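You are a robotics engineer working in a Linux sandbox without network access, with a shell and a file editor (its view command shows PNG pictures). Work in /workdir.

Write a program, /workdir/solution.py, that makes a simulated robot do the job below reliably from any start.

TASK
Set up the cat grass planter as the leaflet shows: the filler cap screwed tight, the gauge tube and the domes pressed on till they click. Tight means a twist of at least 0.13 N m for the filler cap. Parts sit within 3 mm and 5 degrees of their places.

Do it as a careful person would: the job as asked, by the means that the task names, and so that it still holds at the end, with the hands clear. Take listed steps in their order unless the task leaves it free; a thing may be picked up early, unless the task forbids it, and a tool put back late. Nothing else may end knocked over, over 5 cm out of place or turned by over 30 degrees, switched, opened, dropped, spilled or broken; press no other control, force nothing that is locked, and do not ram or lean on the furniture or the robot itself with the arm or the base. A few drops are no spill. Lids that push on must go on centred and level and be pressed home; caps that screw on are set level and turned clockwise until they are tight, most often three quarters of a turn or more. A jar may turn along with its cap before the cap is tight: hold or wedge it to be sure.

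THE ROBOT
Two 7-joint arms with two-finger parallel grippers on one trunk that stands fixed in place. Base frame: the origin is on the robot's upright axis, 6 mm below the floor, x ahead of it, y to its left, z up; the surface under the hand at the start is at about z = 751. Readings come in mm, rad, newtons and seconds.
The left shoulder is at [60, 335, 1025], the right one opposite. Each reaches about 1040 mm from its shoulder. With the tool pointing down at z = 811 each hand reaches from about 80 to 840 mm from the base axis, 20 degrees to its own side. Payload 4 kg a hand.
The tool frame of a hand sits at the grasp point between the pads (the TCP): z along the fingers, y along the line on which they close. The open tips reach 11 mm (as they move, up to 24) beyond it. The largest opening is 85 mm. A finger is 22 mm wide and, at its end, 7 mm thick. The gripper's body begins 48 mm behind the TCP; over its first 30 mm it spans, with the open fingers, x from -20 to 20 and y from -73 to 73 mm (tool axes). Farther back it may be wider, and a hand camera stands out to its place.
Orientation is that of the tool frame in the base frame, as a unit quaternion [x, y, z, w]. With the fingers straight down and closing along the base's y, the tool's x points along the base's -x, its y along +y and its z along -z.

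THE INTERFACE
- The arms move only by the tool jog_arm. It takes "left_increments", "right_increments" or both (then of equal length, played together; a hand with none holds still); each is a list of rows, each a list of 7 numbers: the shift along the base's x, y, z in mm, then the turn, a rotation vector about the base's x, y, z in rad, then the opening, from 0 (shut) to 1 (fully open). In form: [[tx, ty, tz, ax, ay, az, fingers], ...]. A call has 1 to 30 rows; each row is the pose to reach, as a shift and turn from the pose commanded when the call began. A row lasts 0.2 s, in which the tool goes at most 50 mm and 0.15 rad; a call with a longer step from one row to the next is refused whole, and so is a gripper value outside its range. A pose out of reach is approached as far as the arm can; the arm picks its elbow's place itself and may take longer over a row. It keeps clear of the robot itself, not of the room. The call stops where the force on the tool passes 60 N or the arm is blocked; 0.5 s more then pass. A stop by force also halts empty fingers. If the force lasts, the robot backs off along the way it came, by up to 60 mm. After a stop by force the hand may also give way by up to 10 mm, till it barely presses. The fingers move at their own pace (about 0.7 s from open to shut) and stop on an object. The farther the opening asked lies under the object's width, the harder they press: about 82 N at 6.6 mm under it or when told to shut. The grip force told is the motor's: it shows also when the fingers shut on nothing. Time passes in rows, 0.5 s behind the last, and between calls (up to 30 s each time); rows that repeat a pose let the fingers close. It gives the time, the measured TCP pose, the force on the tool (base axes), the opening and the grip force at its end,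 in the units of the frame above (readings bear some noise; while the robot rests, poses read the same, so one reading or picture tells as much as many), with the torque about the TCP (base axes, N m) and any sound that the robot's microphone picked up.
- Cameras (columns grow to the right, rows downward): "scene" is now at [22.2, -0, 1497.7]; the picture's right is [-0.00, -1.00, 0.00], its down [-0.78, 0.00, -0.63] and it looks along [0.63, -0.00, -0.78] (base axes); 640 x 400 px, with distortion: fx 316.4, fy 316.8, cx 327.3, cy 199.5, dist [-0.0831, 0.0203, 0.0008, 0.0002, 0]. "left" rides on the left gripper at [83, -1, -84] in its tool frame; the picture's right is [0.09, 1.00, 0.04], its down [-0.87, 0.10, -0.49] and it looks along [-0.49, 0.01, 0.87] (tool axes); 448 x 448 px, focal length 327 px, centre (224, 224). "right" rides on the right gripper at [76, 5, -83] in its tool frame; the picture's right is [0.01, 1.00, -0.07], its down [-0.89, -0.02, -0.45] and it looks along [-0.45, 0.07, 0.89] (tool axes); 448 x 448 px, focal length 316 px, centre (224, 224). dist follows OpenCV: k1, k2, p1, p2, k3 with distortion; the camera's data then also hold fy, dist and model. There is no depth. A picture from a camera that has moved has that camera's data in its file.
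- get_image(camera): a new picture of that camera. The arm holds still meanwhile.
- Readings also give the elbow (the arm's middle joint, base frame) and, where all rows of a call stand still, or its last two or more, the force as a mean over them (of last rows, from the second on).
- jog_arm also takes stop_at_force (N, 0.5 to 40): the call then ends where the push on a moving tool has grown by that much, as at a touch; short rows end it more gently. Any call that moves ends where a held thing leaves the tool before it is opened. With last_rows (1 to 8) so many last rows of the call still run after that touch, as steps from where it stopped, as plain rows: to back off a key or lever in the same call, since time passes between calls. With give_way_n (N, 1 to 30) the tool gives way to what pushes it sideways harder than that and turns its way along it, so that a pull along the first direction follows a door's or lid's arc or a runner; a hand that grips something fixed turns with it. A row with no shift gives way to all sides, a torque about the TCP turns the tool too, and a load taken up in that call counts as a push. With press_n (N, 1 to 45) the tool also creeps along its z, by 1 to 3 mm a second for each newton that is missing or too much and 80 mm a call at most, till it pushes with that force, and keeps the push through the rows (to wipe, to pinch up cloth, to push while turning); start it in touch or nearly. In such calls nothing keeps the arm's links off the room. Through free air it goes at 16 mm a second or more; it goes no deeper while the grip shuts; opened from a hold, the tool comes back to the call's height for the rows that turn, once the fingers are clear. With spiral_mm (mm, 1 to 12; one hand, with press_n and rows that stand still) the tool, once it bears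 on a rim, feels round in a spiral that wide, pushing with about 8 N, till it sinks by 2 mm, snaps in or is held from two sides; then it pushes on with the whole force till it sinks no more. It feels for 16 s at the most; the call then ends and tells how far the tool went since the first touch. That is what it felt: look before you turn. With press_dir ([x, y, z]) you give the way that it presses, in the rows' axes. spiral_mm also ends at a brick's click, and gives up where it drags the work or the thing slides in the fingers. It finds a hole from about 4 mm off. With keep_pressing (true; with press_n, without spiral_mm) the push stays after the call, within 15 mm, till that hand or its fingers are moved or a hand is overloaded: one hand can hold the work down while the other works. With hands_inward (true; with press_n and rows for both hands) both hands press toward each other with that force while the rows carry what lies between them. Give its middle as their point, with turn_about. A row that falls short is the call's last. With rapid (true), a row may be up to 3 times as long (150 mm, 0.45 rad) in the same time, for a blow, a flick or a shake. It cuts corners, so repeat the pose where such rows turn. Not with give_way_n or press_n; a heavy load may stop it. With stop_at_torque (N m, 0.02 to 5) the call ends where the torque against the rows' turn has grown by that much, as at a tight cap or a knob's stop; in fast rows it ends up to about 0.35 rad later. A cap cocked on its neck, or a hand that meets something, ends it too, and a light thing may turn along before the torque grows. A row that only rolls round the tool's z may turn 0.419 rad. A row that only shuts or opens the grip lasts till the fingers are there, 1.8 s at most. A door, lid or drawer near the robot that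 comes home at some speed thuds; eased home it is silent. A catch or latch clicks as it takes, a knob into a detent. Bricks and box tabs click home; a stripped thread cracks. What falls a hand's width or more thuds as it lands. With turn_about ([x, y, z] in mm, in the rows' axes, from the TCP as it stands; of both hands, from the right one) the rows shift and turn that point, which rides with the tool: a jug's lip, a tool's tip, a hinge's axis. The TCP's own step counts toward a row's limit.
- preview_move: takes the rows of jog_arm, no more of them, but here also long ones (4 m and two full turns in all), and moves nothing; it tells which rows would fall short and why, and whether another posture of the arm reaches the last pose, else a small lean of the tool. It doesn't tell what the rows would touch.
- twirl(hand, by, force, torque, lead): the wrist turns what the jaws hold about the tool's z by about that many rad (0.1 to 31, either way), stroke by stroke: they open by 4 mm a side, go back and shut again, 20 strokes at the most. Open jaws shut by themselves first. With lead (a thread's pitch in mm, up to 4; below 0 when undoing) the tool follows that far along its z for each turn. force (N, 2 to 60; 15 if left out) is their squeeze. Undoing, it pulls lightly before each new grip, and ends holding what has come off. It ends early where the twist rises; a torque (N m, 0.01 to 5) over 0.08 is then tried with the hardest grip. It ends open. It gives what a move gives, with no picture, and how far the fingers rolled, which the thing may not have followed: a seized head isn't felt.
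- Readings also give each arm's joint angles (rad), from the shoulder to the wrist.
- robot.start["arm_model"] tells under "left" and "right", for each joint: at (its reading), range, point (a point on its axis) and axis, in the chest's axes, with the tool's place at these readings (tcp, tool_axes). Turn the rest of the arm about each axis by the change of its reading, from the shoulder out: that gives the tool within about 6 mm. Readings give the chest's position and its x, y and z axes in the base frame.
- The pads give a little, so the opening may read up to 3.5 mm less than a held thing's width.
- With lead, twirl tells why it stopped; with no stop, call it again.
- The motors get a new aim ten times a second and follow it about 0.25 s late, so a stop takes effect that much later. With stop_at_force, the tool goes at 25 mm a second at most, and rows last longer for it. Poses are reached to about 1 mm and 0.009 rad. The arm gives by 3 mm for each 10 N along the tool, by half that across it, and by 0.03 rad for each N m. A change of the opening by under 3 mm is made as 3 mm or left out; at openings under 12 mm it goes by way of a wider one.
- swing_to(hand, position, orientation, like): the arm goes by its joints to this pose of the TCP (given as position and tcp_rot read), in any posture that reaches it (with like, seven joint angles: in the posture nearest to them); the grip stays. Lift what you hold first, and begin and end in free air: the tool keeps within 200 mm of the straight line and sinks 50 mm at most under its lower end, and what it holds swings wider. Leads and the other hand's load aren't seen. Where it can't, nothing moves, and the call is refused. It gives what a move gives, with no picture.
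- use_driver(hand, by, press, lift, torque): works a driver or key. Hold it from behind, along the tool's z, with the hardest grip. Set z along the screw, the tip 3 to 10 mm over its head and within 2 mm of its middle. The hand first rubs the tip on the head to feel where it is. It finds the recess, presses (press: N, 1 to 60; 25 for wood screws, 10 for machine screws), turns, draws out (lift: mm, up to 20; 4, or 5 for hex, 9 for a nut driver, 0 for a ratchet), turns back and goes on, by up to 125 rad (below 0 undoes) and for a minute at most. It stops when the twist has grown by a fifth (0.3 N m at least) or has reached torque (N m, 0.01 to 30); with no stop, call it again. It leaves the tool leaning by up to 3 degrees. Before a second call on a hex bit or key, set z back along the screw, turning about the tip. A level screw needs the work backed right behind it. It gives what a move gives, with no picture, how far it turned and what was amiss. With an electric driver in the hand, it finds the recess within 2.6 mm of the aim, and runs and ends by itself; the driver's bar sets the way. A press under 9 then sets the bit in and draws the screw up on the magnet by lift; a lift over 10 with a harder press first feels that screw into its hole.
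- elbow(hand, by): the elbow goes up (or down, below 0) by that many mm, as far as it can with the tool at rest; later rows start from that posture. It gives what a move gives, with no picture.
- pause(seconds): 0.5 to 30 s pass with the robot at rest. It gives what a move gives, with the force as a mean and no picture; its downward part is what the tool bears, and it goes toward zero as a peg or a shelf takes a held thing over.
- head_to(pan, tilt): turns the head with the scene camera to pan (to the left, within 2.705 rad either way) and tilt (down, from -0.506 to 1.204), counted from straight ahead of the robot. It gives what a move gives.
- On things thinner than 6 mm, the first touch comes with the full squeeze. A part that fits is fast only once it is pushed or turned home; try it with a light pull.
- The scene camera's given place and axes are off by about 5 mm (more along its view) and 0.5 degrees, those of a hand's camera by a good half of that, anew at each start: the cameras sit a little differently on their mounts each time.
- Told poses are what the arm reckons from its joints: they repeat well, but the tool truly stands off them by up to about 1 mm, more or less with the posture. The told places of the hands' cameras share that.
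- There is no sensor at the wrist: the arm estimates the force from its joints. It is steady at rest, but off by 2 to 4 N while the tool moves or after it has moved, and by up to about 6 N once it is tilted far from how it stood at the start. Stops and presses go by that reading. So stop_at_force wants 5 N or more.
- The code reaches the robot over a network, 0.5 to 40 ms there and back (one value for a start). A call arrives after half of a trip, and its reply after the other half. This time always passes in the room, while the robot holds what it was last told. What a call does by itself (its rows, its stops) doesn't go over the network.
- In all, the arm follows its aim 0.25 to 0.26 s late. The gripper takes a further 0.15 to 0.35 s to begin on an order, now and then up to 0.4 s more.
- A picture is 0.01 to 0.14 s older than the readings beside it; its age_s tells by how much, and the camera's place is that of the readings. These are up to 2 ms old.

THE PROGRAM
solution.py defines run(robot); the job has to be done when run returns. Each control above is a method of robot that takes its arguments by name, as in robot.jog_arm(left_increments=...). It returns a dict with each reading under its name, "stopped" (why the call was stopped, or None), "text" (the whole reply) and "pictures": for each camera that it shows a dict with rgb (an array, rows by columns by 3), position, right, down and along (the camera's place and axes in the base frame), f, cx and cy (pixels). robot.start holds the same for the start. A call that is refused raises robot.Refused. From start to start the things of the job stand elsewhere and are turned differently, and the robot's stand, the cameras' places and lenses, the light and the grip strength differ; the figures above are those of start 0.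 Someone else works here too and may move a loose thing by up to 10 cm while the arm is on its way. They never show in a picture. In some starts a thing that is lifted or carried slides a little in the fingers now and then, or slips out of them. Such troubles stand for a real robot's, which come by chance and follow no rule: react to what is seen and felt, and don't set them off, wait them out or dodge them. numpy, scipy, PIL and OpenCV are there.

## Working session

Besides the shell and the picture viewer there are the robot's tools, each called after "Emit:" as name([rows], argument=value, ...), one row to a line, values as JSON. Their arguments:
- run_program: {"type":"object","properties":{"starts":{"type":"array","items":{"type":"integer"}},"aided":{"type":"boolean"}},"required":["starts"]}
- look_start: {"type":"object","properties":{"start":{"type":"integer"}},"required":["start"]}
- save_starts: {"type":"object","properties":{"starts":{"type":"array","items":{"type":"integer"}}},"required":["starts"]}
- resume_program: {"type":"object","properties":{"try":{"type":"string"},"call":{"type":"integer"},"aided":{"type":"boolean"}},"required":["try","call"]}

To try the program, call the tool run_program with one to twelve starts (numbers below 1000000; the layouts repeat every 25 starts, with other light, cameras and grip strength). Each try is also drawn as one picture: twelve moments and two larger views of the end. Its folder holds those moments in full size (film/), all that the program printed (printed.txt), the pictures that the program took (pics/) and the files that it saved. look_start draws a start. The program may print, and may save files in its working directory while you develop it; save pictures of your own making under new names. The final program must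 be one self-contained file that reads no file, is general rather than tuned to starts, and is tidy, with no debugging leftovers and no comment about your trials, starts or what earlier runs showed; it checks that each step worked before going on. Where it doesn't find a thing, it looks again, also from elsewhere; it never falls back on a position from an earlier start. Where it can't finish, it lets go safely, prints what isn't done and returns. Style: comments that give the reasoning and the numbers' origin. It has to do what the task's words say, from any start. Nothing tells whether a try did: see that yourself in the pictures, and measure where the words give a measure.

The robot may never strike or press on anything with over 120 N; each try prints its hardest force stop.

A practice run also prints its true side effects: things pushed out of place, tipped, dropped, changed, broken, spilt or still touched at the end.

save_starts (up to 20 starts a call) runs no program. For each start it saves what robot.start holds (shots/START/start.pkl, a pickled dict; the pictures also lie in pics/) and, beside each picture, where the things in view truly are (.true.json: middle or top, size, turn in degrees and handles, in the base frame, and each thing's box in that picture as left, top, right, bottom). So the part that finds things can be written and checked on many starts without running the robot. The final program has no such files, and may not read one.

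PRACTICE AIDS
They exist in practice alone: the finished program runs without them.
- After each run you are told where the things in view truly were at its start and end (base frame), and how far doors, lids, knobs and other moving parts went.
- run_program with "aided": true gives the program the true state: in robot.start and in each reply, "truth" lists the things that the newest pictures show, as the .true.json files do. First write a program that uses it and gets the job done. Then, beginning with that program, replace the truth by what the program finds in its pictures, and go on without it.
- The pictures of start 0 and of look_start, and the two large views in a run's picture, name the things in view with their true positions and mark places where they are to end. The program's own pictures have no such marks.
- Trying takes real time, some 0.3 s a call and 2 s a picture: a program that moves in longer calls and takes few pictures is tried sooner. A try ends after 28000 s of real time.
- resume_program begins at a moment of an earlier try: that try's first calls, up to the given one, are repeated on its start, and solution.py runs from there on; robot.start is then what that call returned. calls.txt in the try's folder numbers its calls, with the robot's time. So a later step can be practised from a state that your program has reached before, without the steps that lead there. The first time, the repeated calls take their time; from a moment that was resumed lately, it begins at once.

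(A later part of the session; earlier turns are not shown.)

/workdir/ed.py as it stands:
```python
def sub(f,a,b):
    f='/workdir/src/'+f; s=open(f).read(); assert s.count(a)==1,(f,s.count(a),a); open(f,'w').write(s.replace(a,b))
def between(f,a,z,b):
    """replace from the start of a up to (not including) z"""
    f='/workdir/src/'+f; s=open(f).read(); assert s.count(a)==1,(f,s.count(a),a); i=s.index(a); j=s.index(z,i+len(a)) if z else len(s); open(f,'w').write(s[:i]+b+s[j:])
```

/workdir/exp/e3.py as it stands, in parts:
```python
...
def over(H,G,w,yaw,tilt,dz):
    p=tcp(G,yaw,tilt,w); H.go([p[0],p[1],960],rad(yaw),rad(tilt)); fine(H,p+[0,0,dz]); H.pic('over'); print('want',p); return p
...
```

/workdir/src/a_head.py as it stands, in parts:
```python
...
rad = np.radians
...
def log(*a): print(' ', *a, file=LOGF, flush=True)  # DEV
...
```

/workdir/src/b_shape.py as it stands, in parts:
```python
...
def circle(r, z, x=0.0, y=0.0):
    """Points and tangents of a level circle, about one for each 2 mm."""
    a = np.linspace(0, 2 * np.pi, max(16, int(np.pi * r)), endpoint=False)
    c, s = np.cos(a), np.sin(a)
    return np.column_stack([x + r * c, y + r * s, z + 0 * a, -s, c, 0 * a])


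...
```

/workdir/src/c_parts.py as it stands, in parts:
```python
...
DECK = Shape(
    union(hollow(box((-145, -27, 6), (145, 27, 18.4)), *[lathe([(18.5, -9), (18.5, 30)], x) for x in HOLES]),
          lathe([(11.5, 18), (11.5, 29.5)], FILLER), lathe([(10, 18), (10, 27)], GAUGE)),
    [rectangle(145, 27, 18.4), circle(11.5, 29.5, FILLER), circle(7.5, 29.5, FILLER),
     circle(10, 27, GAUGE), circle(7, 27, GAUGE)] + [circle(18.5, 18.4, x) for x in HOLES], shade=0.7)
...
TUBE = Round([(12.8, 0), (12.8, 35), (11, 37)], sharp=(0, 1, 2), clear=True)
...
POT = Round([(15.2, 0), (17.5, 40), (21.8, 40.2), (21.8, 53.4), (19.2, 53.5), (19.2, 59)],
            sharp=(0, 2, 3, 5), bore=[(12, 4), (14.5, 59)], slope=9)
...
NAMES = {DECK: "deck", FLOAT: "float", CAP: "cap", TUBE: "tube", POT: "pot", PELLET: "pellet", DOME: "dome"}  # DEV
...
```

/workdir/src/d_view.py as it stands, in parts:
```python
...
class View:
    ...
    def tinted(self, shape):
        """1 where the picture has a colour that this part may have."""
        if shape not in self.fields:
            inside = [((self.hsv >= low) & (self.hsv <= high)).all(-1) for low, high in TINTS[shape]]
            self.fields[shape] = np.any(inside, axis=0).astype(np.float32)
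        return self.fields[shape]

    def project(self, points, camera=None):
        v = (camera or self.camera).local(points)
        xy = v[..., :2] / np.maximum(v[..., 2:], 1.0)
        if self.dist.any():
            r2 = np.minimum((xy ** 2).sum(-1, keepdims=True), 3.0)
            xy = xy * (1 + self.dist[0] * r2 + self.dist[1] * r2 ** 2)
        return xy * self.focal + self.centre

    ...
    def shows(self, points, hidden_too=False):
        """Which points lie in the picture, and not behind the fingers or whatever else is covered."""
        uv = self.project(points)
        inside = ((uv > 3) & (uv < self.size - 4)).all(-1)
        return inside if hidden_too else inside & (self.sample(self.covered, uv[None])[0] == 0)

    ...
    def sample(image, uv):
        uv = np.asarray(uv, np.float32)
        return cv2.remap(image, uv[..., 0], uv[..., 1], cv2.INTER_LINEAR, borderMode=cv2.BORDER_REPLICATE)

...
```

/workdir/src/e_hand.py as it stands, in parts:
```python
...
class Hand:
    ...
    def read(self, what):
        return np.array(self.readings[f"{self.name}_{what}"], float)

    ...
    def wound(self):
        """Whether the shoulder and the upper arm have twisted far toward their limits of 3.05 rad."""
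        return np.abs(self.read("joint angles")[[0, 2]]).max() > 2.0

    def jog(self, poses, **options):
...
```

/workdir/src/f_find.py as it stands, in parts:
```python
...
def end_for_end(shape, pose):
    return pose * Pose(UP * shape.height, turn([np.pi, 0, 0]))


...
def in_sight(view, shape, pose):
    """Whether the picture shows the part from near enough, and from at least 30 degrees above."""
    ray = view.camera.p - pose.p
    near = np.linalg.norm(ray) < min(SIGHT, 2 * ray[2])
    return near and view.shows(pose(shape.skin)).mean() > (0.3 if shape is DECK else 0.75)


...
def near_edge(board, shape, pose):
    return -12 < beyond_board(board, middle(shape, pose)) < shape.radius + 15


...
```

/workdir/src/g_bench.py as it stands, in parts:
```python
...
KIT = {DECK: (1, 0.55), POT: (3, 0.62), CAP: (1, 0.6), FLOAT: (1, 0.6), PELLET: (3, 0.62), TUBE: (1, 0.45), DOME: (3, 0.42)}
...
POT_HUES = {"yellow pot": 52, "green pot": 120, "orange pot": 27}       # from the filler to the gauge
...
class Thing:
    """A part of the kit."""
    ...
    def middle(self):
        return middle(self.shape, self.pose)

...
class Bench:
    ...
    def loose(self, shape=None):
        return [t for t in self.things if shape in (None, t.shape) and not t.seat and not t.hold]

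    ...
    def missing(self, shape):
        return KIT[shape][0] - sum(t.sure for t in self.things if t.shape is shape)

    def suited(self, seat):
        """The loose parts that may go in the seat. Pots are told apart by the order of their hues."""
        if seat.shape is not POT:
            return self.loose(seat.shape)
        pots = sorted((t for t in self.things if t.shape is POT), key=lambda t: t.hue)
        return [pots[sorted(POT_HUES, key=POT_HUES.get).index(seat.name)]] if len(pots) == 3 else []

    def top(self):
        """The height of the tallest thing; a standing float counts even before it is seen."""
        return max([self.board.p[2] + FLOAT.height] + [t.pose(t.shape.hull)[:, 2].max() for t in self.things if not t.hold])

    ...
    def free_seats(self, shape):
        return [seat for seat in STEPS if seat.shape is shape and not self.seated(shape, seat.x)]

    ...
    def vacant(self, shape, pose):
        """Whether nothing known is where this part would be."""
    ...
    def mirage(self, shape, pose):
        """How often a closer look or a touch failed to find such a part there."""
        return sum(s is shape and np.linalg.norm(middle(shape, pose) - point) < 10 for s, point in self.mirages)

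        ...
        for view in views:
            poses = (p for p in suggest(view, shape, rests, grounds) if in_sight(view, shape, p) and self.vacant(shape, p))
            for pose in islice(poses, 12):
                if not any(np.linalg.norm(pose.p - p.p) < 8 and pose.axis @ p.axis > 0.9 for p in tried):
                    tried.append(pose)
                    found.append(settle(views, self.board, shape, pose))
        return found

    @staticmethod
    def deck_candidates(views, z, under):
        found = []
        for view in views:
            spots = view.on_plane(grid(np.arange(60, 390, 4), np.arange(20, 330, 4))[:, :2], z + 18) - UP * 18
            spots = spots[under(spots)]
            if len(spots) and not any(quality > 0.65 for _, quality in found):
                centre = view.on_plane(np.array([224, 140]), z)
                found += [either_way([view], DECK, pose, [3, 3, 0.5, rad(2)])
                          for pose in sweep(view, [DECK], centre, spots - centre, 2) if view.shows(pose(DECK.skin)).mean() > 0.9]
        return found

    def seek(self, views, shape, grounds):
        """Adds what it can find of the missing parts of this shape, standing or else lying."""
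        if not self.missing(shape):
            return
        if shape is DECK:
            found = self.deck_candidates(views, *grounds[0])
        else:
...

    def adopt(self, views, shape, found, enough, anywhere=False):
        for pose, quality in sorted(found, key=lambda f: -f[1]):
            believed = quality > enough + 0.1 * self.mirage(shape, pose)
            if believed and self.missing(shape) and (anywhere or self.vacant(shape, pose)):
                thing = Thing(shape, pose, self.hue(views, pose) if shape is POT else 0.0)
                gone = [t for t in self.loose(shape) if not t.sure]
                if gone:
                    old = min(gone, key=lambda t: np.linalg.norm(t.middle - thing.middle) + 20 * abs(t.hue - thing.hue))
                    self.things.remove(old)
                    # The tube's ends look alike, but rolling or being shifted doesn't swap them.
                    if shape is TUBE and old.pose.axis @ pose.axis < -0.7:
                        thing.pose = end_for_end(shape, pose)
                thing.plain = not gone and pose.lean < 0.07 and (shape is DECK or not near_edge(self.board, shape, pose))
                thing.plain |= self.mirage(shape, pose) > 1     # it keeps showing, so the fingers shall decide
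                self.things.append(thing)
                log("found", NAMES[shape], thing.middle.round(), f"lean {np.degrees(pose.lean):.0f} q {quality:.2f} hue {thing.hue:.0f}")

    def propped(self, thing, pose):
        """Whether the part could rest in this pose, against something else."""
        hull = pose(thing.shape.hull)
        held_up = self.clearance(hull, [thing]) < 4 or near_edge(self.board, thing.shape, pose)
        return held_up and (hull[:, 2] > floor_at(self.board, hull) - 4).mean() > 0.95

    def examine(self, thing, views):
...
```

```bash
cd /workdir && cat src/h_plan.py
```

```text
# ---------------------------------------------------------------- choosing a hand and a grasp

# height: where the pads bear on the part. lowest: how far down on it their corners may come and still
# clear its seat. width: what the gap reads on it. squeeze: how much less is asked; 3.6 mm gives
# 20 to 25 N, and less on the peat, which is soft.
Grip = namedtuple("Grip", "height lowest width squeeze")
GRIPS = {FLOAT: Grip(70, 60, 12.0, 3.6), DECK: Grip(14, 7.5, 54.0, 5.5), CAP: Grip(11, 3, 31.5, 3.6),
         TUBE: Grip(25, 8, 25.7, 3.6), POT: Grip(49, 42, 43.7, 3.6), PELLET: Grip(61, 55.5, 26.0, 4.4),
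         DOME: Grip(20, 8, 43.8, 3.6)}
PAD_DEPTH = 6.0             # from the finger tips to the point that bears on the part
YAWS = rad(np.arange(-180, 180, 15))

Plan = namedtuple("Plan", "cost hand thing pick opening target place seat")


@lru_cache(maxsize=None)
def hand_skin(gap):
    """Points all over the fingers, the gripper's body, its plug and its camera, in the tool frame."""
    points = [grid((-20, 0, 20), np.linspace(-60, 60, 9), (-50, -78)),
              grid((-57, -45, -33), (-20, 0, 20), (-90, -110, -130)),
              grid(np.linspace(40, 100, 6), (-14, 0, 14), (-87, -106, -125))]
    points += [circle(45, z)[::8, :3] for z in (-85, -115, -150, -190)]
    for corners, step in zip(finger_blocks(gap), (4, 9, 12, 12) * 2):
        outline = corners[::2]
        rim = np.vstack([outline] + [line(a, b, step)[:, :3] for a, b in zip(outline, np.roll(outline, 1, 0))])
        points += [rim * (across, 1, 1) for across in np.linspace(-1, 1, 5 if step < 5 else 3)]
    return np.vstack(points)


def corner_drop(tilt):
    """How far a tilted finger's lowest corner is below the point that bears."""
    return PAD_DEPTH * np.cos(tilt) + 10 * abs(np.sin(tilt))


def tool_at(point, yaw, tilt, gap):
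    """The tool's pose when its pads bear at the point."""
    R = tool_axes(yaw, tilt)
    return Pose(point - (tip_reach(gap) - PAD_DEPTH) * R[:, 2], R)


def endwise(hold):
    """Whether a part is held by its two ends; hold is its pose in the tool."""
    return abs(hold.axis[1]) > 0.7


def span(shape, hold):
    return shape.height if endwise(hold) else GRIPS[shape].width


def tool_for(hold, target, yaw):
    """The tool's pose, with this yaw, that brings a part to the target."""
    tilt = wrap(np.arctan2(hold.axis[0], -hold.axis[2]) - np.arctan2(target.axis @ level(yaw), target.axis[2]))
    R = tool_axes(yaw, rad(15) if endwise(hold) else tilt)
    return Pose(target.p - R @ hold.p, R)


def yaws_for(shape, hold, target):
    """The yaws with which a part can be put there: any at all for a round one that is to stand."""
    if shape is DECK:
        return [heading(target.R[:, 0]) - heading(tool_for(hold, target, 0).R @ hold.R[:, 0])]
    if np.sin(target.lean) < 0.1:
        return [] if endwise(hold) else YAWS
    return heading(target.axis) + np.array([np.sign(hold.axis[1]) * np.pi / 2] if endwise(hold) else [0, np.pi])


def gripped(thing, tool):
    """A part's pose in the tool once the pads have squared it up and centred it between them."""
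    hold, centre = tool.inverse() * thing.pose, tool.local(thing.middle)
    for column in (2, 0) if thing.shape is DECK else () if endwise(hold) else (2,):
        hold = hold.moved(0, np.cross(hold.R[:, column], unit(hold.R[:, column] * (1, 0, 1))), centre)
    return hold.moved(-centre * (0, 1, 0))


def measure_hold(view, thing, doubt):
    """Sees how the part has moved in the fingers since they took it. It can only shift and turn in
    the plane of the pads, which themselves yield a little. A long slide has to explain the picture
    better than a short one to be believed: by the doubt, and more for each mm and degree."""
    pads = UP * (tip_reach(span(thing.shape, thing.hold)) - PAD_DEPTH)
    shape, fits = HELD_DOME if thing.shape is DOME else thing.shape, []

    def slid(x):
        return thing.taken.moved(x[:3], [0, x[3], 0], pads)
    for spread, reaches in ([1.2, 0.4, 1, rad(1)], (7, 4, 2.5)), ([5, 0.4, 5, rad(8)], (14, 9, 6, 4, 2.5)):
        x, (found,) = fit(lambda x: [(view, view.camera, shape, view.tool * slid(x))], spread, reaches)
        fits.append((found - doubt * len(fits) - 0.015 * (np.linalg.norm(x[:3]) + abs(np.degrees(x[3]))), slid(x)))
        log("hold", x[:3], f"{np.degrees(x[3]):.1f} {fits[-1][0]:.2f} q {found:.2f}")
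    thing.hold = max(fits, key=lambda f: f[0])[1]


class Planner:
    """Weighs the ways to take a part and to put it somewhere by the room that they leave."""

    def __init__(self, bench):
        self.bench = bench
        self.failed = []        # hands and poses at which a move came to grief

    def above(self, tool, thing=None, hold=None, top=None):
        """The tool's pose raised so that the hand and its load pass 18 mm over everything."""
        points = hand_skin(30.0)[::3] if thing is None else np.vstack([hand_skin(30.0)[::3], hold(thing.shape.hull)])
        return tool.moved(UP * max((top or self.bench.top()) + 18 - tool.p[2] - (points @ tool.R[2]).min(), 15))

    def route(self, hand, goal):
        """The poses along which to carry the load to the goal. A part that falls far may bounce off
        the table, whose edge is just before the board's; so of a sheaf of curves, each 14 mm over
        whatever lies under it, this takes the one that keeps lowest and farthest from that edge."""
        start, board, skyline = hand.pose, self.bench.board, self.bench.skyline()
        load = hand.load.hold(hand.load.shape.hull)
        turns = np.array([pose.R for pose in [start] + hand.path(start, goal, rows=100)])
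        spread = np.vstack([load, hand_skin(round(hand.gap))[::2]]) @ turns.transpose(0, 2, 1)
        s, ways = np.linspace(0, 1, len(turns))[:, None], []
        for pull in [(start.p + goal.p) / 2, *board(grid(np.arange(-360, 361, 90), (-110, 0, 110)))]:
            way = ((1 - s) ** 2 * start.p + 2 * s * (1 - s) * pull + s ** 2 * goal.p) * (1, 1, 0)
            run = np.cumsum(np.linalg.norm(np.gradient(way, axis=0), axis=1) + 1)
            need = (skyline(way[:, None] + spread) + 14 - spread[..., 2]).max(1)
            need[[0, -1]] = np.maximum(need[[0, -1]], [start.p[2], goal.p[2]])
            way[:, 2] = (need - 2 * np.maximum(np.abs(run - run[:, None]) - 8, 0)).max(1)
            fall = way[:, 2] + spread[:, :len(load), 2].min(1) - board.p[2]
            peril = 1 + 6 * np.exp(-np.maximum(board.local(way)[:, 1] + BOARD_HALF[1], 0) / 70)
            ways.append((((fall + 10) * peril * np.gradient(run)).sum(), way))
        for _, way in sorted(ways, key=lambda w: w[0]):
            if all(hand.ease(Pose(p, R)) > -0.03 for p, R in zip(way[::4], turns[::4])):
                poses = hand.path(start, Pose(way[0], start.R), 15)
                for pose in map(Pose, way, turns):
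                    if np.linalg.norm(pose.p - poses[-1].p) > 18 or np.abs(pose.R - poses[-1].R).max() > 0.06:
                        poses += hand.path(poses[-1], pose)
                return poses + hand.path(poses[-1], pose)
        over = [self.above(pose.moved(-UP * 15), hand.load, hand.load.hold) for pose in (start, goal)]
        return hand.path(start, over[0], 20) + hand.path(*over, 30)

    def strain(self, hand, *tools):
        """A cost that grows as the arm nears its limits or twists its wrist."""
        ease = min(hand.ease(tool) for tool in tools)
        if ease < 0:
            return np.inf
        again = sum(hand is h and np.linalg.norm((t.p - tools[0].p)[:2]) < 30 and np.abs(t.R - tools[0].R).max() < 0.3
                    for h, t in self.failed)
        twist = abs(wrap(tool_angles(tools[0].R)[0] - heading(tools[0].p - hand.shoulder)))
        return 8 * max(0.35 - ease, 0) + 0.3 * twist + 4 * again

    def crowding(self, tool, gap, ignore, fixtures=True):
        """A cost that grows as the hand, coming straight down to the pose, nears other things."""
        board, skin = self.bench.board, tool(hand_skin(round(gap)))
        # The fingers may come close to the board, but not the body or the camera.
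        body = skin[hand_skin(round(gap))[:, 2] < -45]
        if (skin[:, 2] < floor_at(board, skin)).any() or body[:, 2].min() < board.p[2] + 8:
            return np.inf
        clearance = self.bench.clearance(np.vstack([skin + UP * rise for rise in (0, 10, 25, 50)]), ignore, fixtures)
        # What stands beside and behind the board hasn't been looked at, so the hand keeps away from there.
        x, y, z = board.local(body).T
        outside = max(np.abs(x[z < 170]).max(initial=0) - BOARD_HALF[0] - 70, 3 * (y.max() - BOARD_HALF[1]), 0)
        return np.inf if clearance < 0.5 else max(10 - clearance, 0) ** 2 / 15 + outside / 20

    def grasps(self, thing):
        """Lists of poses in which to take the thing, each with a cost; within a list it sits alike in the hand."""
        shape, pose, grip, board = thing.shape, thing.pose, GRIPS[thing.shape], self.bench.board

        def grasp(yaw, tilt, height=None, along=0.0, width=grip.width, lowest=1.5):
            if height is None:
                height = max(grip.height, grip.lowest + corner_drop(tilt))
            point = pose([along, 0, height])
            floor = floor_at(board, point + (width / 2 + 25) * unit(board.p - point))
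            point[2] = max(point[2], floor + lowest + corner_drop(tilt))
            return tool_at(point, yaw, tilt, width)

        if shape is DECK:
            return [(abs(along) / 30, [grasp(heading(pose.R[:, 0]) + side, tilt, along=along)])
                    for side in (0, np.pi) for tilt in rad([0, 15, 30, 45]) for along in (0, -31, 31)]
        if pose.lean < 0.07:
            return [(0, [grasp(yaw, tilt) for yaw in YAWS]) for tilt in rad([0, 10, 20, 30, 40, 50])]
        if np.sin(pose.lean) < 0.07:
            return [(0, [grasp(yaw, tilt, 0.4 * shape.height) for yaw in YAWS]) for tilt in rad([-45, -30, 30, 45, 55])]
        # The fingers close across a leaning or lying part, so that a swing of the wrist rights it.
        heights = [(0, None)] if pose.lean < rad(50) else [(0, min(grip.height, 0.8 * shape.height))]
        heights += [(0.5, 18), (1, 11), (2, 32), (2, 5)] * (shape is TUBE)
        ways = [(cost, [grasp(heading(pose.axis) + side, tilt, height)])
                for cost, height in heights for side in (0, np.pi) for tilt in rad(np.arange(-45, 61, 7.5))]
        if abs(pose.axis[2]) < 0.25 and shape.height < 70:
            # Out of a tight place, as between two of the board's rings, it comes by its ends.
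            ways += [(4, [grasp(heading(pose.axis) + side, tilt, shape.height / 2, width=shape.height, lowest=14)])
                     for side in rad([90, -90]) for tilt in rad([0, 15, 30])]
        return ways

    def picks(self, hands, thing):
        """For each hand and each way of holding the thing, the best pose and opening to take it with."""
        top = self.bench.top()
        for hand, (extra, family) in product(hands, self.grasps(thing)):
            width = span(thing.shape, family[0].inverse() * thing.pose)
            strains = [self.strain(hand, tool, self.above(tool, thing, tool.inverse() * thing.pose, top)) for tool in family]
            best = (np.inf,)
            for i, (spare, tight) in product(np.argsort(strains), [(16, 0), (10, 1), (6, 3)]):
                cost = extra + strains[i] + tight
                if cost < best[0]:
                    cost += self.crowding(family[i], width + spare, [thing])
                if cost < best[0]:
                    best = (cost, hand, family[i], width + spare)
            if best[0] < np.inf:
                yield best

    def placing(self, hand, thing, hold, start, targets, seat=None, limit=np.inf):
        """The cost, target and tool pose of the best way to put down a thing held so, if there is
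        one that costs less than the limit. Each target is a pose and a cost."""
        best, grip, top = (limit, None, None), GRIPS[thing.shape], self.bench.top()
        ignore = [thing] + [t for t in self.bench.things if seat and t.seat and (t.shape is DECK or t.seat.x == seat.x)]
        for target, extra in sorted(targets, key=lambda t: t[1]):
            options = []
            for yaw in yaws_for(thing.shape, hold, target) if extra < best[0] else ():
                tool = tool_for(hold, target, yaw)
                tilt = tool_angles(tool.R)[1]
                pads = tool(UP * (tip_reach(grip.width) - PAD_DEPTH))[2] - target.p[2]
                # Over a seat the camera has to look down, and the finger tips have to stay clear.
                apt = tilt > rad(-10) and pads - corner_drop(tilt) > grip.lowest - 2 if seat else tilt > rad(-48)
                if apt and tilt < rad(62):
                    strain = self.strain(hand, tool, self.above(tool, thing, hold, top))
                    options.append((strain + extra + 1.5 * abs(tilt - rad(15)), tool))
            for cost, tool in sorted(options, key=lambda option: option[0]):
                if cost < best[0]:
                    cost += self.crowding(tool, span(thing.shape, hold) + 9, ignore, fixtures=not seat)
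                if cost < best[0]:
                    way = hand.path(self.above(start, thing, hold, top), self.above(tool, thing, hold, top))
                    if min(hand.ease(pose) for pose in way) > -0.03:
                        best = (cost, target, tool)
        return best

    def free_spots(self, thing):
        """Places on the board with room all round, best in front of the trough; each with a cost."""
        spots = self.bench.board(grid(np.arange(-360, 361, 30), np.arange(-120, 121, 20)))
        room = np.array([self.bench.clearance(spot + grid([0], [0], [5, 20, 45]), [thing]) for spot in spots])
        cost = np.linalg.norm(spots - self.bench.board([0, -110, 0]), axis=1) / 200
        cost += np.maximum(thing.shape.radius + 40 - room, 0) / 10 + np.maximum(spots[:, 0] - 760, 0) / 40
        return [(spots[i], cost[i]) for i in np.argsort(cost) if room[i] > thing.shape.radius + 12][:20]

    def halts(self, thing):
        """Targets, with their costs, on which to put a part down so as to take it anew: the deck
        turned round, others standing, or else lying with the top toward the robot, which is how
        they are easiest to stand up."""
        if thing.shape is DECK:
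            return [(thing.pose.moved(0, UP * np.pi), 3)]
        spots = self.free_spots(thing)
        return ([(Pose(spot), cost + 3) for spot, cost in spots] +
                [(thing.shape.lying(np.pi + off).moved(spot), cost + 5 + 2 * abs(off)) for spot, cost in spots for off in YAWS[::2]])

    def choose(self, hands, things, seat=None):
        """The cheapest plan to bring one of the things to the seat, or else to a halt; or None."""
        plan = None
        for direct, thing in product((True, False) if seat else (False,), things):
            # The tube lies truly level, so it alone is held well enough to be set in as it is taken.
            ready = thing.pose.lean < 0.07 or thing.shape is TUBE
            if not ready if direct else plan and plan.cost < 4:
                continue
            targets = [(self.bench.seat_pose(seat), 0)] if direct else self.halts(thing)
            for cost, hand, pick, opening in sorted(self.picks(hands, thing), key=lambda p: p[0]):
                more, target, place = self.placing(hand, thing, pick.inverse() * thing.pose, pick, targets,
                                                   seat if direct else None, plan.cost - cost if plan else np.inf)
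                if place:
                    plan = Plan(cost + more, hand, thing, pick, opening, target, place, seat if direct else None)
        return plan

    def make_room(self, hands, thing):
        """A plan to move a near neighbour of the thing out of the way, or None."""
        others = sorted((t for t in self.bench.loose() if t is not thing and t.sure and t.shape is not DECK),
                        key=lambda t: np.linalg.norm(t.middle - thing.middle))
        plans = (self.choose(hands, [t]) for t in others if np.linalg.norm(t.middle - thing.middle) < 90)
        return next((plan for plan in plans if plan), None)
```

```bash
cd /workdir && cat src/i_job.py; cat t32.py
```

```text
# ---------------------------------------------------------------- the job

BOARD_Z = 755.0             # a first guess only: the table is at about 751, give or take 10
PITCH, THREAD = 3.0, 4 * np.pi      # the cap sinks 3 mm a turn and bottoms out after two turns


class Job:
    def __init__(self, robot):
        self.robot = robot
        self.troubles = (Trouble, robot.Refused)
        readings = dict(robot.start)
        self.hands = [Hand(robot, name, readings) for name in ("left", "right")]
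        self.bench = self.planner = None
        self.screwed = 0.0

    # ---- getting about

    def travel(self, hand, goal, opening=None, within=2.5):
        """Goes over everything to the goal, which is itself clear; a load may end up higher."""
        for other in self.hands:
            if other is not hand:
                self.retire(other)
        try:
            if hand.load:
                hand.follow(self.planner.route(hand, goal))
            else:
                self.rise(hand)
                if hand.wound:
                    hand.park()
                hand.opening = min(opening, 85.0)
                hand.move(goal, within=within)
        except Trouble:
            self.planner.failed += [(hand, goal)] * (hand.gripping or not hand.load)
            raise

    def rise(self, hand):
        clear = self.planner.above(hand.pose.moved(-UP * 500))
        if hand.pose.p[2] < clear.p[2] - 5:
            hand.move(Pose(clear.p, tool_axes(*tool_angles(clear.R))), pace=20, within=8)

    def retire(self, hand):
        self.rise(hand)
        hand.park()

    # ---- looking

    def look(self, hand, doubt=0.12):
        """A picture from the hand, which also shows how its load, if any, sits in the fingers."""
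        view = hand.picture()
        balance_on_board(view, self.bench.board)
        if hand.load:
            measure_hold(view, hand.load, doubt)
            view.cover((view.tool * hand.load.hold)(hand.load.shape.hull))
        return view

    def view_of(self, point, distance, swing=0.0, slant=0.0, hand=None):
        """Goes to look at a point, with the nearer hand unless one is named; a list of one picture or none."""
        for hand in [hand] if hand else sorted(self.hands, key=lambda h: np.linalg.norm(point - h.shoulder)):
            tool = hand.viewpoint(point, distance, swing, slant)
            if tool:
                self.travel(hand, tool, opening=85, within=np.inf)      # a picture from short of there serves too
                return [self.look(hand)]
        return []

    def find_trough(self):
        """Finds the white trough and the board under it from the head, which looks round if need be."""
        centre, found = np.array([680, 0, BOARD_Z]), []
        shifts = grid(np.arange(-300, 301, 8), np.arange(-520, 521, 8))
        for pan in None, 0.35, -0.35:
            if pan:
                self.robot.head_to(pan=pan, tilt=0.85)
            view = View(self.robot.get_image(camera="scene")["pictures"]["scene"])
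            white = view.sample(cv2.blur(view.rgb.min(-1), (15, 15)), view.project(centre + shifts + UP * 40)[None])[0]
            found += [fit_level([view], [TROUGH, BOARD], guess, [10, 10, 6, rad(3)], (4, 3, 2))
                      for guess in sweep(view, [TROUGH, BOARD], centre, shifts[white > np.median(white)], 6)]
            pose, quality = max(found, key=lambda f: f[1])
            log("trough", pose.p, quality)
            if quality > 0.5:
                break
        return pose

    def set_up(self):
        """Each hand surveys its half of the board, and the trough from three sides."""
        for hand in self.hands:
            hand.park()
        self.bench = Bench(self.find_trough())
        self.planner = Planner(self.bench)
        survey, troughs = [], []
        for hand in self.hands:
            def views(*spots):
                return [view for x, y, z, *how in spots for view in self.view_of(self.bench.board([-hand.side * x, y, z]), *how, hand=hand)]
            wide = views((380, -60, 20, 380), (230, -60, 20, 380), (40, -55, 30, 380))
            close = views((100, 0, 50, 240, rad(60)), (100, 0, 50, 240, rad(-60)))
            hand.mount, trough = calibrate(wide + close, self.bench.trough)
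            log("calibrated", hand.name, hand.mount.p, np.degrees(Rotation.from_matrix(hand.mount.R).as_rotvec()), trough.p)
            survey, troughs = survey + wide[::-1], troughs + [trough]
            self.bench.board = self.bench.trough = Pose(
                np.mean([t.p for t in troughs], 0), turn(UP * heading(sum(t.R[:, 0] for t in troughs))))
        self.bench.update(survey)
        for shape in KIT:
            self.search(shape)

    def sight_planter(self, hand, *doubt):
        """Measures the planter's place from where the hand is, or else from higher up, and comes back."""
        view, here, opening = self.look(hand, *doubt), hand.pose, hand.opening
        if self.bench.track(view):
            return view
        for swing in 0, rad(50):
            for view in self.view_of(self.bench.base.p, 380, swing, hand=hand):
                if self.bench.track(view, far=True):
                    self.travel(hand, here, opening)
                    return view
        raise Trouble("the planter isn't to be seen")

    def search(self, shape):
        """Looks for missing parts: round where they were last, then all over the board and beside it."""
        bench = self.bench
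        last = [t.middle for t in bench.loose(shape) if not t.sure]
        spots = [(point, *how) for how in ((320, 0.0), (340, rad(70), rad(10))) for point in last]
        around = bench.board(grid((-480, -300, -100, 100, 300, 480), (-230, -60, 130)))
        spots += [(point, 380) for point in sorted(around, key=lambda p: np.linalg.norm(p - (last or [bench.board.p])[0]))]
        for spot in spots:
            for view in self.view_of(*spot) if bench.missing(shape) else ():
                bench.update([view])
                if last:
                    bench.seek_on_planter(view, shape)

    def inspect(self, thing):
        self.bench.examine(thing, [view for swing in rad([55, -55]) for view in self.view_of(thing.middle, 310, swing, rad(12))])

    def find(self, seat):
        """The loose parts that may go in the seat, each with its pose known well enough to take it."""
        bench, shape = self.bench, seat.shape
        for _ in range(3):
            if not bench.suited(seat) or not all(t.sure for t in bench.loose(shape)):
                self.search(shape)
            for thing in [t for t in bench.loose(shape) if not t.sure]:
                # What shows nowhere may have dropped into its seat; a touch will tell.
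                if shape in (DECK, POT) or bench.mirage(shape, bench.seat_pose(seat)):
                    bench.things.remove(thing)
                else:
                    thing.pose, thing.sure = bench.seat_pose(seat), True
            # What fell on the planter is in the way there, so it comes first.
            things = [t for t in bench.suited(seat) if bench.over_planter(t.middle)] or bench.suited(seat)
            for thing in things:
                if not thing.plain and not bench.seat_of(thing):
                    self.inspect(thing)
            if things and all(t.sure for t in things):
                return things
        bench.mirages = [(s, point) for s, point in bench.mirages if bench.over_planter(point)]
        raise Trouble("it is nowhere to be seen")

    # ---- handling

    def take(self, plan, seat):
        """Goes to the part, plans again on a last look, and grips it.
        Returns the new plan, or None if the part isn't there any more."""
        hand, thing, grip = plan.hand, plan.thing, GRIPS[plan.thing.shape]
        self.travel(hand, self.planner.above(plan.pick), opening=plan.opening + 20)
        self.bench.update([self.look(hand)])
        if not thing.sure:
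            return None
        plan = self.planner.choose([hand], [thing], seat)
        if not plan:
            return None
        log("plan", hand.name, NAMES[thing.shape], f"{plan.cost:.1f}", bool(plan.seat), np.degrees(tool_angles(plan.pick.R)).round(), plan.opening, np.degrees(tool_angles(plan.place.R)).round(), "at", thing.middle, f"lean {np.degrees(thing.pose.lean):.0f} to {np.degrees(heading(thing.pose.axis)):.0f}")
        self.travel(hand, self.planner.above(plan.pick), opening=plan.opening)
        if abs(hand.gap - plan.opening) > 2:
            hand.grip(plan.opening)
        thing.plain, thing.views = False, []
        # With the finger tips just over the part, a glance tells whether it is still there.
        tips = plan.pick(hand_skin(round(plan.opening)))[:, 2].min()
        touched = hand.lower(plan.pick.moved(UP * (thing.pose(thing.shape.hull)[:, 2].max() + 6 - tips)))
        pose, quality = refind([self.look(hand)], thing.shape, thing.pose)
        log("glance", NAMES[thing.shape], pose.p - thing.pose.p, f"q {quality:.2f}")
        thing.sure = quality > 0.6 * KIT[thing.shape][1]
        if not thing.sure or np.linalg.norm(middle(thing.shape, pose) - thing.middle) > 3.5:
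            thing.pose = pose
            return None
        width = span(thing.shape, plan.pick.inverse() * thing.pose)
        if (touched or hand.lower(plan.pick)) and hand.pose.p[2] > plan.pick.p[2] + 2.5:
            self.planner.failed.append((hand, plan.pick))
            raise Trouble("the fingers met something on their way down")
        hand.grip(width - grip.squeeze)
        log("grip", hand.pose.p - plan.pick.p, hand.gap, hand.read("gripper_force"))
        if not hand.gripping or hand.gap > width + 4:
            self.planner.failed.append((hand, plan.pick))
            raise Trouble("the fingers didn't close on it")
        hand.load = thing
        thing.hold = thing.taken = gripped(thing, hand.pose)
        return plan

    def let_go(self, hand, pose):
        thing, hand.load = hand.load, None
        thing.pose, thing.hold = pose, None
        hand.grip(hand.gap + 9)
        self.rise(hand)

    def set_down(self, hand, target, place):
        """Lowers the load until it rests on the board, and lets go."""
        thing = hand.load
        self.travel(hand, place)
        self.look(hand)
        tool = tool_for(thing.hold, target, tool_angles(place.R)[0])
        hand.lower(tool, beyond=12, force=6)
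        log("set down", hand.pose.p - tool.p, f"lean {np.degrees(target.lean):.0f}")
        if hand.pose.p[2] > tool.p[2] + 10:
            self.planner.failed += [(hand, place)] * 3
            raise Trouble("something is in the way where it was to be put")
        thing.plain = target.lean < 0.07
        self.let_go(hand, target)

    def set_aside(self, hand):
        """Puts the load where it is handy for a new grasp, or else back where it came from."""
        thing = hand.load
        targets = self.planner.halts(thing) + [(thing.pose, 0 if thing.shape is DECK else 12)]
        _, target, place = self.planner.placing(hand, thing, thing.hold, hand.pose, targets)
        if not place:
            raise Trouble("there is nowhere to put it")
        self.set_down(hand, target, place)

    def insert(self, hand, seat, tool):
        """Sets the load in its seat, and tells whether it went in. The trough is too light to feel
        about in, so a part that stays proud is lifted and aimed anew: as if it had slid in the fingers,
        as if it hadn't, and then a little off along the line of sight, in which its place is least certain."""
        bench, thing, shape = self.bench, hand.load, seat.shape
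        (yaw, tilt), blocked = tool_angles(tool.R), 0
        # It waits a little short of the seat, so that the camera sees both, and not one behind the other.
        short = bench.trough.R @ [0, -70, 0] if shape is DECK else -level(yaw) * (20 + 40 * tilt)
        for doubt, stray, slack in (0.12, 0, 2.5), (-0.2, 0, 3), (1, 0, 3), (0.12, 1.3, 3.5), (0.12, -1.3, 4.5):
            self.travel(hand, self.planner.above(tool, thing, thing.hold).moved(short))
            view = self.sight_planter(hand, doubt)
            if shape in (PELLET, DOME):
                bench.centre(view, bench.seated(POT, seat.x))
            target = bench.seat_pose(seat)
            yaw = yaws_for(shape, thing.hold, target)[0] if shape is DECK else yaw
            tool = tool_for(thing.hold, target, yaw).moved(stray * level(yaw))
            hand.heard = ""
            touched = hand.descend(tool, seat.entry + 6, beyond=14)
            proud = hand.pose.p[2] - tool.p[2]
            log("inserted", hand.pose.p - tool.p, hand.read("contact_force"))
            # Parts that go in deep drop the rest of the way once they are let go.
            if touched and proud < slack + 2.5 * (shape not in (DECK, CAP, DOME)):
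                thing.seat = seat
                self.let_go(hand, target)
                thing.fast = "snap" in hand.heard and shape is not CAP
                return True
            # Upside down, the tube comes to rest on the float and a dome on its pellet, 13 and 15 mm proud.
            blocked += 10 < proud < 19
            if blocked == {TUBE: 1, DOME: 2}.get(shape):
                thing.reverse()
                break
        self.set_aside(hand)
        return False

    def secure(self):
        """Brings in whatever lies on its side at the board's edge, before it rolls off the table."""
        for thing in self.bench.loose():
            if thing.pose.lean > 1 and near_edge(self.bench.board, thing.shape, thing.pose):
                self.inspect(thing)
                plan = thing.sure and self.planner.choose(self.hands, [thing])
                plan = plan and self.take(plan, None)
                if plan:
                    self.set_down(plan.hand, plan.target, plan.place)

    def bring(self, seat):
        """Gets a part into the seat, after whatever turning over it needs."""
        for _ in range(12):
            things = self.find(seat)
            if self.bench.seat_of(things[0]):
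                # It fell into a seat; only a touch can tell a pellet from the dark inside of a pot.
                thing = things[0]
                thing.seat = self.bench.seat_of(thing)
                thing.pose = self.bench.seat_pose(thing.seat)
                if thing.shape in (FLOAT, PELLET):
                    self.rise(self.feel(thing))
            else:
                plan = self.planner.choose(self.hands, things, seat) or self.planner.make_room(self.hands, things[0])
                if not plan:
                    things[0].plain = False
                    raise Trouble("no hand can get at it")
                plan = self.take(plan, seat if plan.thing in things else None)
                if plan and not plan.seat:
                    self.set_down(plan.hand, plan.target, plan.place)
                elif plan and self.insert(plan.hand, seat, plan.place) and seat.shape in (FLOAT, DECK, POT, PELLET):
                    if not self.bench.centre(self.sight_planter(plan.hand), plan.thing):
                        plan.thing.seat, plan.thing.sure = None, False
            if self.bench.seated(seat.shape, seat.x):
                return
        raise Trouble("it won't go in")

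    # ---- fastening

    def screw(self, thing):
        """Screws the cap on, stroke by stroke, pushing down so that the light trough can't turn along.
        It is tight when, at the thread's end, two nudges in a row meet a twist of more than 0.33 N m:
        well over the 0.13 asked, and over the 0.29 that a free cap can seem to take. Where the pads
        slide before that, six nudges have to meet 0.2 N m on average."""
        grip = GRIPS[CAP]

        def tool(yaw, tilt):
            sunk = PITCH * min(self.screwed, THREAD) / (2 * np.pi)
            return tool_at(thing.pose(UP * (max(grip.height, grip.lowest + corner_drop(tilt)) - sunk)), yaw, tilt, grip.width)

        def twist(by):
            """Turns clockwise, and returns the twist that it met."""
            hand.push(15)
            here = hand.pose
            angles = [*np.linspace(0, by, min(int(by / 0.05) + 2, 28))[1:], by, by]
            stopped = hand.jog([here.moved(-UP * PITCH * a / (2 * np.pi), -UP * a, thing.pose.p) for a in angles], stop_at_torque=0.45)
            self.screwed += wrap(tool_angles(here.R)[0] - tool_angles(hand.pose.R)[0])
            log("twist", f"{np.degrees(by):.0f} {np.degrees(self.screwed):.0f}", bool(stopped), hand.read("torque")[2], hand.read("contact_force"), hand.gap, hand.read("gripper_force"))
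            return 0.45 if stopped else hand.read("torque")[2]

        options = []
        for hand, tilt, half in product(self.hands, rad([0, 10, 20, 30, 40]), rad([75, 60, 45, 30])):
            yaws = heading(thing.pose.p - hand.shoulder) + np.linspace(half, -half, 5)
            cost = self.planner.strain(hand, *[pose for yaw in yaws for pose in (tool(yaw, tilt), self.planner.above(tool(yaw, tilt)))])
            options.append((cost + 2 * tilt - 1.5 * half, hand, tilt, yaws[0], 2 * half))
        _, hand, tilt, first, stroke = min(options, key=lambda option: option[0])
        log("screw", hand.name, np.degrees([tilt, first, stroke]))
        self.travel(hand, self.planner.above(tool(first, tilt)), opening=grip.width + 14)
        self.sight_planter(hand)
        hand.descend(tool(first, tilt), 20)
        met = [0.0] * 6
        while not thing.fast:
            hand.move(tool(first, tilt), pace=10)
            hand.grip(grip.width - 8)
            if abs(hand.gap - grip.width) > 3:
                thing.seat, thing.sure, self.screwed = None, False, 0.0
                raise Trouble("it isn't on its neck")
            began = self.screwed
            for _ in range(10):
                left = stroke - (self.screwed - began)
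                if left > 0.15 and not thing.fast:
                    met.append(twist(np.clip(THREAD - 0.15 - self.screwed, 0.2, left)) * (self.screwed > THREAD - 0.1))
                    thing.fast = min(met[-2:]) > 0.33 or np.mean(met[-6:]) > 0.2
            hand.push(1)
            if thing.fast:
                # A stop takes effect late and then draws the hand back, which undoes a degree or so.
                hand.jog([hand.pose.moved(0, -UP * 0.025, thing.pose.p)] * 2)
            hand.grip(grip.width + 14)
            if not thing.fast and not began + 0.3 < self.screwed < 2.2 * THREAD:
                raise Trouble("it doesn't run down its thread")
        thing.pose = thing.pose.moved(-UP * PITCH * THREAD / (2 * np.pi))
        self.rise(hand)

    def feel(self, thing):
        """Checks by touch that a part's top is where its seat puts it. Returns the hand, still touching."""
        def tool(hand, tilt):
            top = thing.pose(UP * thing.shape.height)
            R = tool_axes(heading(top - hand.shoulder), tilt)
            return Pose(top - R @ [-7.5 * (tilt > 0), 0, tip_reach(0)], R)      # tilted tips bear on their rear edge

        def cost(option):
            hand, tilt = option
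            parked = np.linalg.norm(hand.pose.p - thing.pose.p) > 250
            return self.planner.strain(hand, tool(*option), self.planner.above(tool(*option))) + 3 * tilt + parked

        hand, tilt = min(product(self.hands, rad([0, 10, 20, 30, 40])), key=cost)
        self.travel(hand, self.planner.above(tool(hand, tilt)), opening=0)
        self.sight_planter(hand)
        hand.heard = ""
        hand.descend(tool(hand, tilt), 8, beyond=12)
        if hand.pose.p[2] > tool(hand, tilt).p[2] + 3.5:
            hand.lower(tool(hand, tilt), beyond=12, force=10)       # the force reading may have drifted
        high = hand.pose.p[2] - tool(hand, tilt).p[2]
        log("felt", hand.name, f"{np.degrees(tilt):.0f}", hand.pose.p - tool(hand, tilt).p)
        if high < -5:
            self.bench.mirages.append((thing.shape, thing.middle))
        if not -5 < high < 3.5:
            thing.seat, thing.sure, thing.pose = None, high > 0, thing.pose.moved(UP * high)
            raise Trouble("it doesn't sit in its seat")
        return hand

    def press(self, thing):
        """Presses on the part's top with the shut finger tips till it clicks, which takes up to
        42 N as the arm reckons it. In a grip it would slide before that."""
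        hand = self.feel(thing)
        for force in 40, 45:
            way = hand.push(force, 15)
            log("pressed", force, hand.read("contact_force"), hand.heard)
            if "snap" in hand.heard:
                thing.fast = True
                break
        hand.jog([hand.pose.moved(-way * d) for d in np.linspace(8, 48, 6)])
        self.rise(hand)
        if not thing.fast:
            raise Trouble("it didn't click")

    # ---- the steps

    def install(self, seat):
        if not self.bench.seated(seat.shape, seat.x):
            self.bring(seat)
        thing = self.bench.seated(seat.shape, seat.x)
        fasten = {CAP: self.screw, TUBE: self.press, DOME: self.press}.get(seat.shape)
        if fasten and not thing.fast:
            fasten(thing)

    def free(self, hand):
        """Empties the hand without dropping anything, and takes it up clear of the work."""
        if hand.load and hand.gripping:
            try:
                self.set_aside(hand)
            except self.troubles:
                if hand.load and hand.gripping:
                    hand.lower(hand.pose.moved(-UP * 250))
        if hand.load:
            below = middle(hand.load.shape, hand.pose * hand.load.hold)
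            hand.load.sure = False
            self.let_go(hand, Pose([*below[:2], self.bench.board.p[2]], self.bench.board.R))
        elif hand.gripping:
            hand.grip(hand.gap + 9)
        self.rise(hand)

    def attempt(self, name, step, *arguments):
        """Does a step, tidying up and beginning it afresh where it goes wrong; tells whether it got done."""
        for again in range(6):
            try:
                for hand in self.hands * bool(again and self.bench):
                    self.free(hand)
                step(*arguments)
                return True
            except self.troubles as trouble:
                print(f"{name}: {trouble}")
                log("TROUBLE", name, trouble)
        return False

    def withdraw(self):
        for hand in self.hands:
            self.free(hand)
            hand.park()


def run(robot):
    job, undone = Job(robot), list(STEPS)
    if job.attempt("survey", job.set_up):
        job.attempt("parts at the edge", job.secure)
        for seat in STEPS:
            log("==", seat.name)
            if job.attempt(seat.name, job.install, seat):
                undone.remove(seat)
            elif not job.bench.seated(seat.shape, seat.x):
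                break
    job.attempt("withdrawing", job.withdraw)
    print("Not done: " + ", ".join(seat.name for seat in undone) if undone else "The planter is set up.")
from dev2 import *
import sys
def hue2(views,pose):
    C=[]
    for view in views:
        skin=pose(np.vstack([POT.skin,circle(17,57)[:,:3]])); uv=np.round(view.project(skin[view.shows(skin)]))[None]
        C.append(view.sample(view.hsv,uv)[view.sample(view.tinted(POT),uv)>0])
    C=np.vstack(C); return np.median(C[C[:,2]>=np.median(C[:,2]),0])
for n,s in [(30,291),(27,270),(27,278),(30,280),(30,282),(30,284),(30,285),(30,286),(30,287),(30,288),(27,269),(27,271),(27,273),(27,274),(26,262),(26,263)]:
  V,T,C=runviews(n,s); del C; H={}
  for c,v in V.items():
    if v.cam=='scene' or c>240: continue
    for t in v.truth:
        if t['name']!='seed pot' or t['centre'][2]>T.p[2]+35: continue
        if t['tilt']<5: p=Pose(np.array(t['centre'])-UP*29.5)
        else:
            p=max((settle([v],T,POT,POT.lying(y).moved([*t['centre'][:2],T.p[2]])) for y in rad(np.arange(0,360,20))),key=lambda f:f[1])[0]
        if in_sight(v,POT,p) and likeness(v,POT,p)>.6: H.setdefault((t['centre'][0]//20,t['centre'][1]//20,t['tilt']>5),[]).append((Bench.hue([v],p),hue2([v],p)))
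  print(s,' | '.join(('L' if k[2] else '')+f"{np.min(h,0)[0]:.0f}-{np.max(h,0)[0]:.0f} ({np.min(h,0)[1]:.0f}-{np.max(h,0)[1]:.0f})" for k,h in sorted(H.items(),key=lambda x:np.median(x[1]))))
  del V
```

```bash
cd /workdir && cp -r src bak/src_030b && cat > /tmp/e1.py <<'EOF'
from ed import *
between('g_bench.py', '    @staticmethod\n    def hue(views, pose):', None, '''    @staticmethod
    def hue(views, pose):
        """A pot's hue where it is lit best, as in the shade it takes on the colours around it."""
        skin, colours = pose(np.vstack([POT.skin, circle(17, 57)[:, :3]])), []
        for view in views:
            uv = np.round(view.project(skin))[None]
            own = in_sight(view, POT, pose) & view.shows(skin) & (view.sample(view.tinted(POT), uv)[0] > 0)
            colours.append(view.sample(view.hsv, uv)[0, own])
        hue, _, value = np.vstack(colours).T
        return np.median(hue[value >= np.median(value)])
''')
between('g_bench.py', '    def adopt(', '    def propped(', '''    def adopt(self, views, shape, found, enough, anywhere=False):
        """Notes the parts that can be believed, each in the stead of its like that has gone, if any."""
        for pose, quality in sorted(found, key=lambda f: -f[1]):
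            believed = quality > enough + 0.1 * self.mirage(shape, pose)
            if not (believed and self.missing(shape) and (anywhere or self.vacant(shape, pose))):
                continue
            thing = Thing(shape, pose, self.hue(views, pose) if shape is POT else 0.0)
            kin = sorted((t for t in self.things if t.shape is shape),
                         key=lambda t: (abs(t.hue - thing.hue), t.sure, np.linalg.norm(t.middle - thing.middle)))
            strayed = bool(kin) and not kin[0].sure
            if strayed:
                self.things.remove(kin[0])
                # The tube's ends look alike, but rolling or being shifted doesn't swap them.
                if shape is TUBE and kin[0].pose.axis @ pose.axis < -0.7:
                    thing.pose = end_for_end(shape, pose)
            elif len(kin) == KIT[shape][0]:
                continue
            thing.plain = not strayed and pose.lean < 0.07 and (shape is DECK or not near_edge(self.board, shape, pose))
            thing.plain |= self.mirage(shape, pose) > 1     # it keeps showing, so the fingers shall decide
            self.things.append(thing)
            log("found", NAMES[shape], thing.middle.round(), f"lean {np.degrees(pose.lean):.0f} q {quality:.2f} hue {thing.hue:.0f}")

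''')
between('g_bench.py', '        pots = sorted((t for t in self.things if t.shape is POT), key=lambda t: t.hue)', '    def top(', '''        pots = sorted(self.loose(POT), key=lambda t: t.hue)
        seats = sorted(self.free_seats(POT), key=lambda s: POT_HUES[s.name])
        return [pots[seats.index(seat)]] if len(pots) == len(seats) else []

''')
sub('e_hand.py', '''        """Whether the shoulder and the upper arm have twisted far toward their limits of 3.05 rad."""
        return np.abs(self.read("joint angles")[[0, 2]]).max() > 2.0
''', '''        """Whether the shoulder or the upper arm has twisted far toward its limit of 3.05 rad,
        or the wrist has flipped over."""
        joints = self.read("joint angles")
        return np.abs(joints[[0, 2]]).max() > 2.0 or joints[5] < 0
''')
sub('i_job.py', '''        except Trouble:
            self.planner.failed += [(hand, goal)]''', '''        except self.troubles:
            self.planner.failed += [(hand, goal)]''')
EOF
python3 /tmp/e1.py 2>&1 || PYTHONPATH=/workdir python3 /tmp/e1.py; grep -h "inserted" runs/0{24,25,26,27,30}*/*/log.txt runs/0{24,25,26,27,30}*/log.txt 2>/dev/null | sed 's/.*inserted \[//; s/\].*//' | awk '$3>3{printf "%s ", $3}'; ls runs | tail -5; cat an.py
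```

```text
14.67 3.7 3.01 4.1 14.26 15.63 3.25 14.26 3.19 13.2 3.1 14.21 13.58 14.81 14.78 15.6 12.75 14.97 14.73 4.28 13.45 14.24 12.88 14.29 5.61 13.04 15.35 12.91 14.01 13.72 3.64 13.94 13.93 13.5 13.44 13.12 14.46 17.86 5.93 14.08 030_start287
030_start288
030_start289
030_start290
030_start291
# anomalies in logs: python3 an.py N
import sys,glob,re
for d in sorted(glob.glob(f'runs/{int(sys.argv[1]):03d}_start*')):
    if sys.argv[2:] and d.split('start')[1] not in sys.argv[2:]: continue
    L=[re.sub(' +',' ',l.strip()) for l in open(d+'/log.txt')]; out=[]; step='survey'; np_={}
    for j,l in enumerate(L):
        w=l.split()
        if len(w)<2: continue
        k=w[1]; q=float(w[-1]) if w[-2]=='q' else None
        v=re.findall(r'\[([^\]]*)\]',l); 
        try: v=[float(x) for x in v[1].split()]
        except Exception: v=None
        if k=='==': step=' '.join(w[2:])
        if k=='plan': np_[step]=np_.get(step,0)+1
        bad=k in('TROUBLE','gone') or (k=='doubt' and max(map(abs,[float(x) for x in re.findall(r'\[([^\]]*)\]',l)[2].split()]))>4) or (k=='reply:' and 'snap' not in l) or (k=='base' and (q<.45 or max(map(abs,v))>3)) or (k=='centre' and (q<.35 or max(map(abs,v))>1.6)) or (k=='glance' and (q<.42 or max(map(abs,v))>2.5)) or (k=='inserted' and abs(v[2])>2.5) or (k=='felt' and abs(v[2])>2.2) or (k=='pressed' and w[2]!='40') or (k=='set' and abs(v[2])>5) or (k=='examined' and q<.5) or (k=='trough' and float(w[-1])<.55)
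        if k=='hold' and L[j-1].split()[:2]==w[:2] and q>float(L[j-1].split()[-1])+.2: bad=True
        if bad: out.append(f'  {step}: {l}')
    print(d,{k:n for k,n in np_.items() if n>1 or k=='survey'}); print('\n'.join(out))
```

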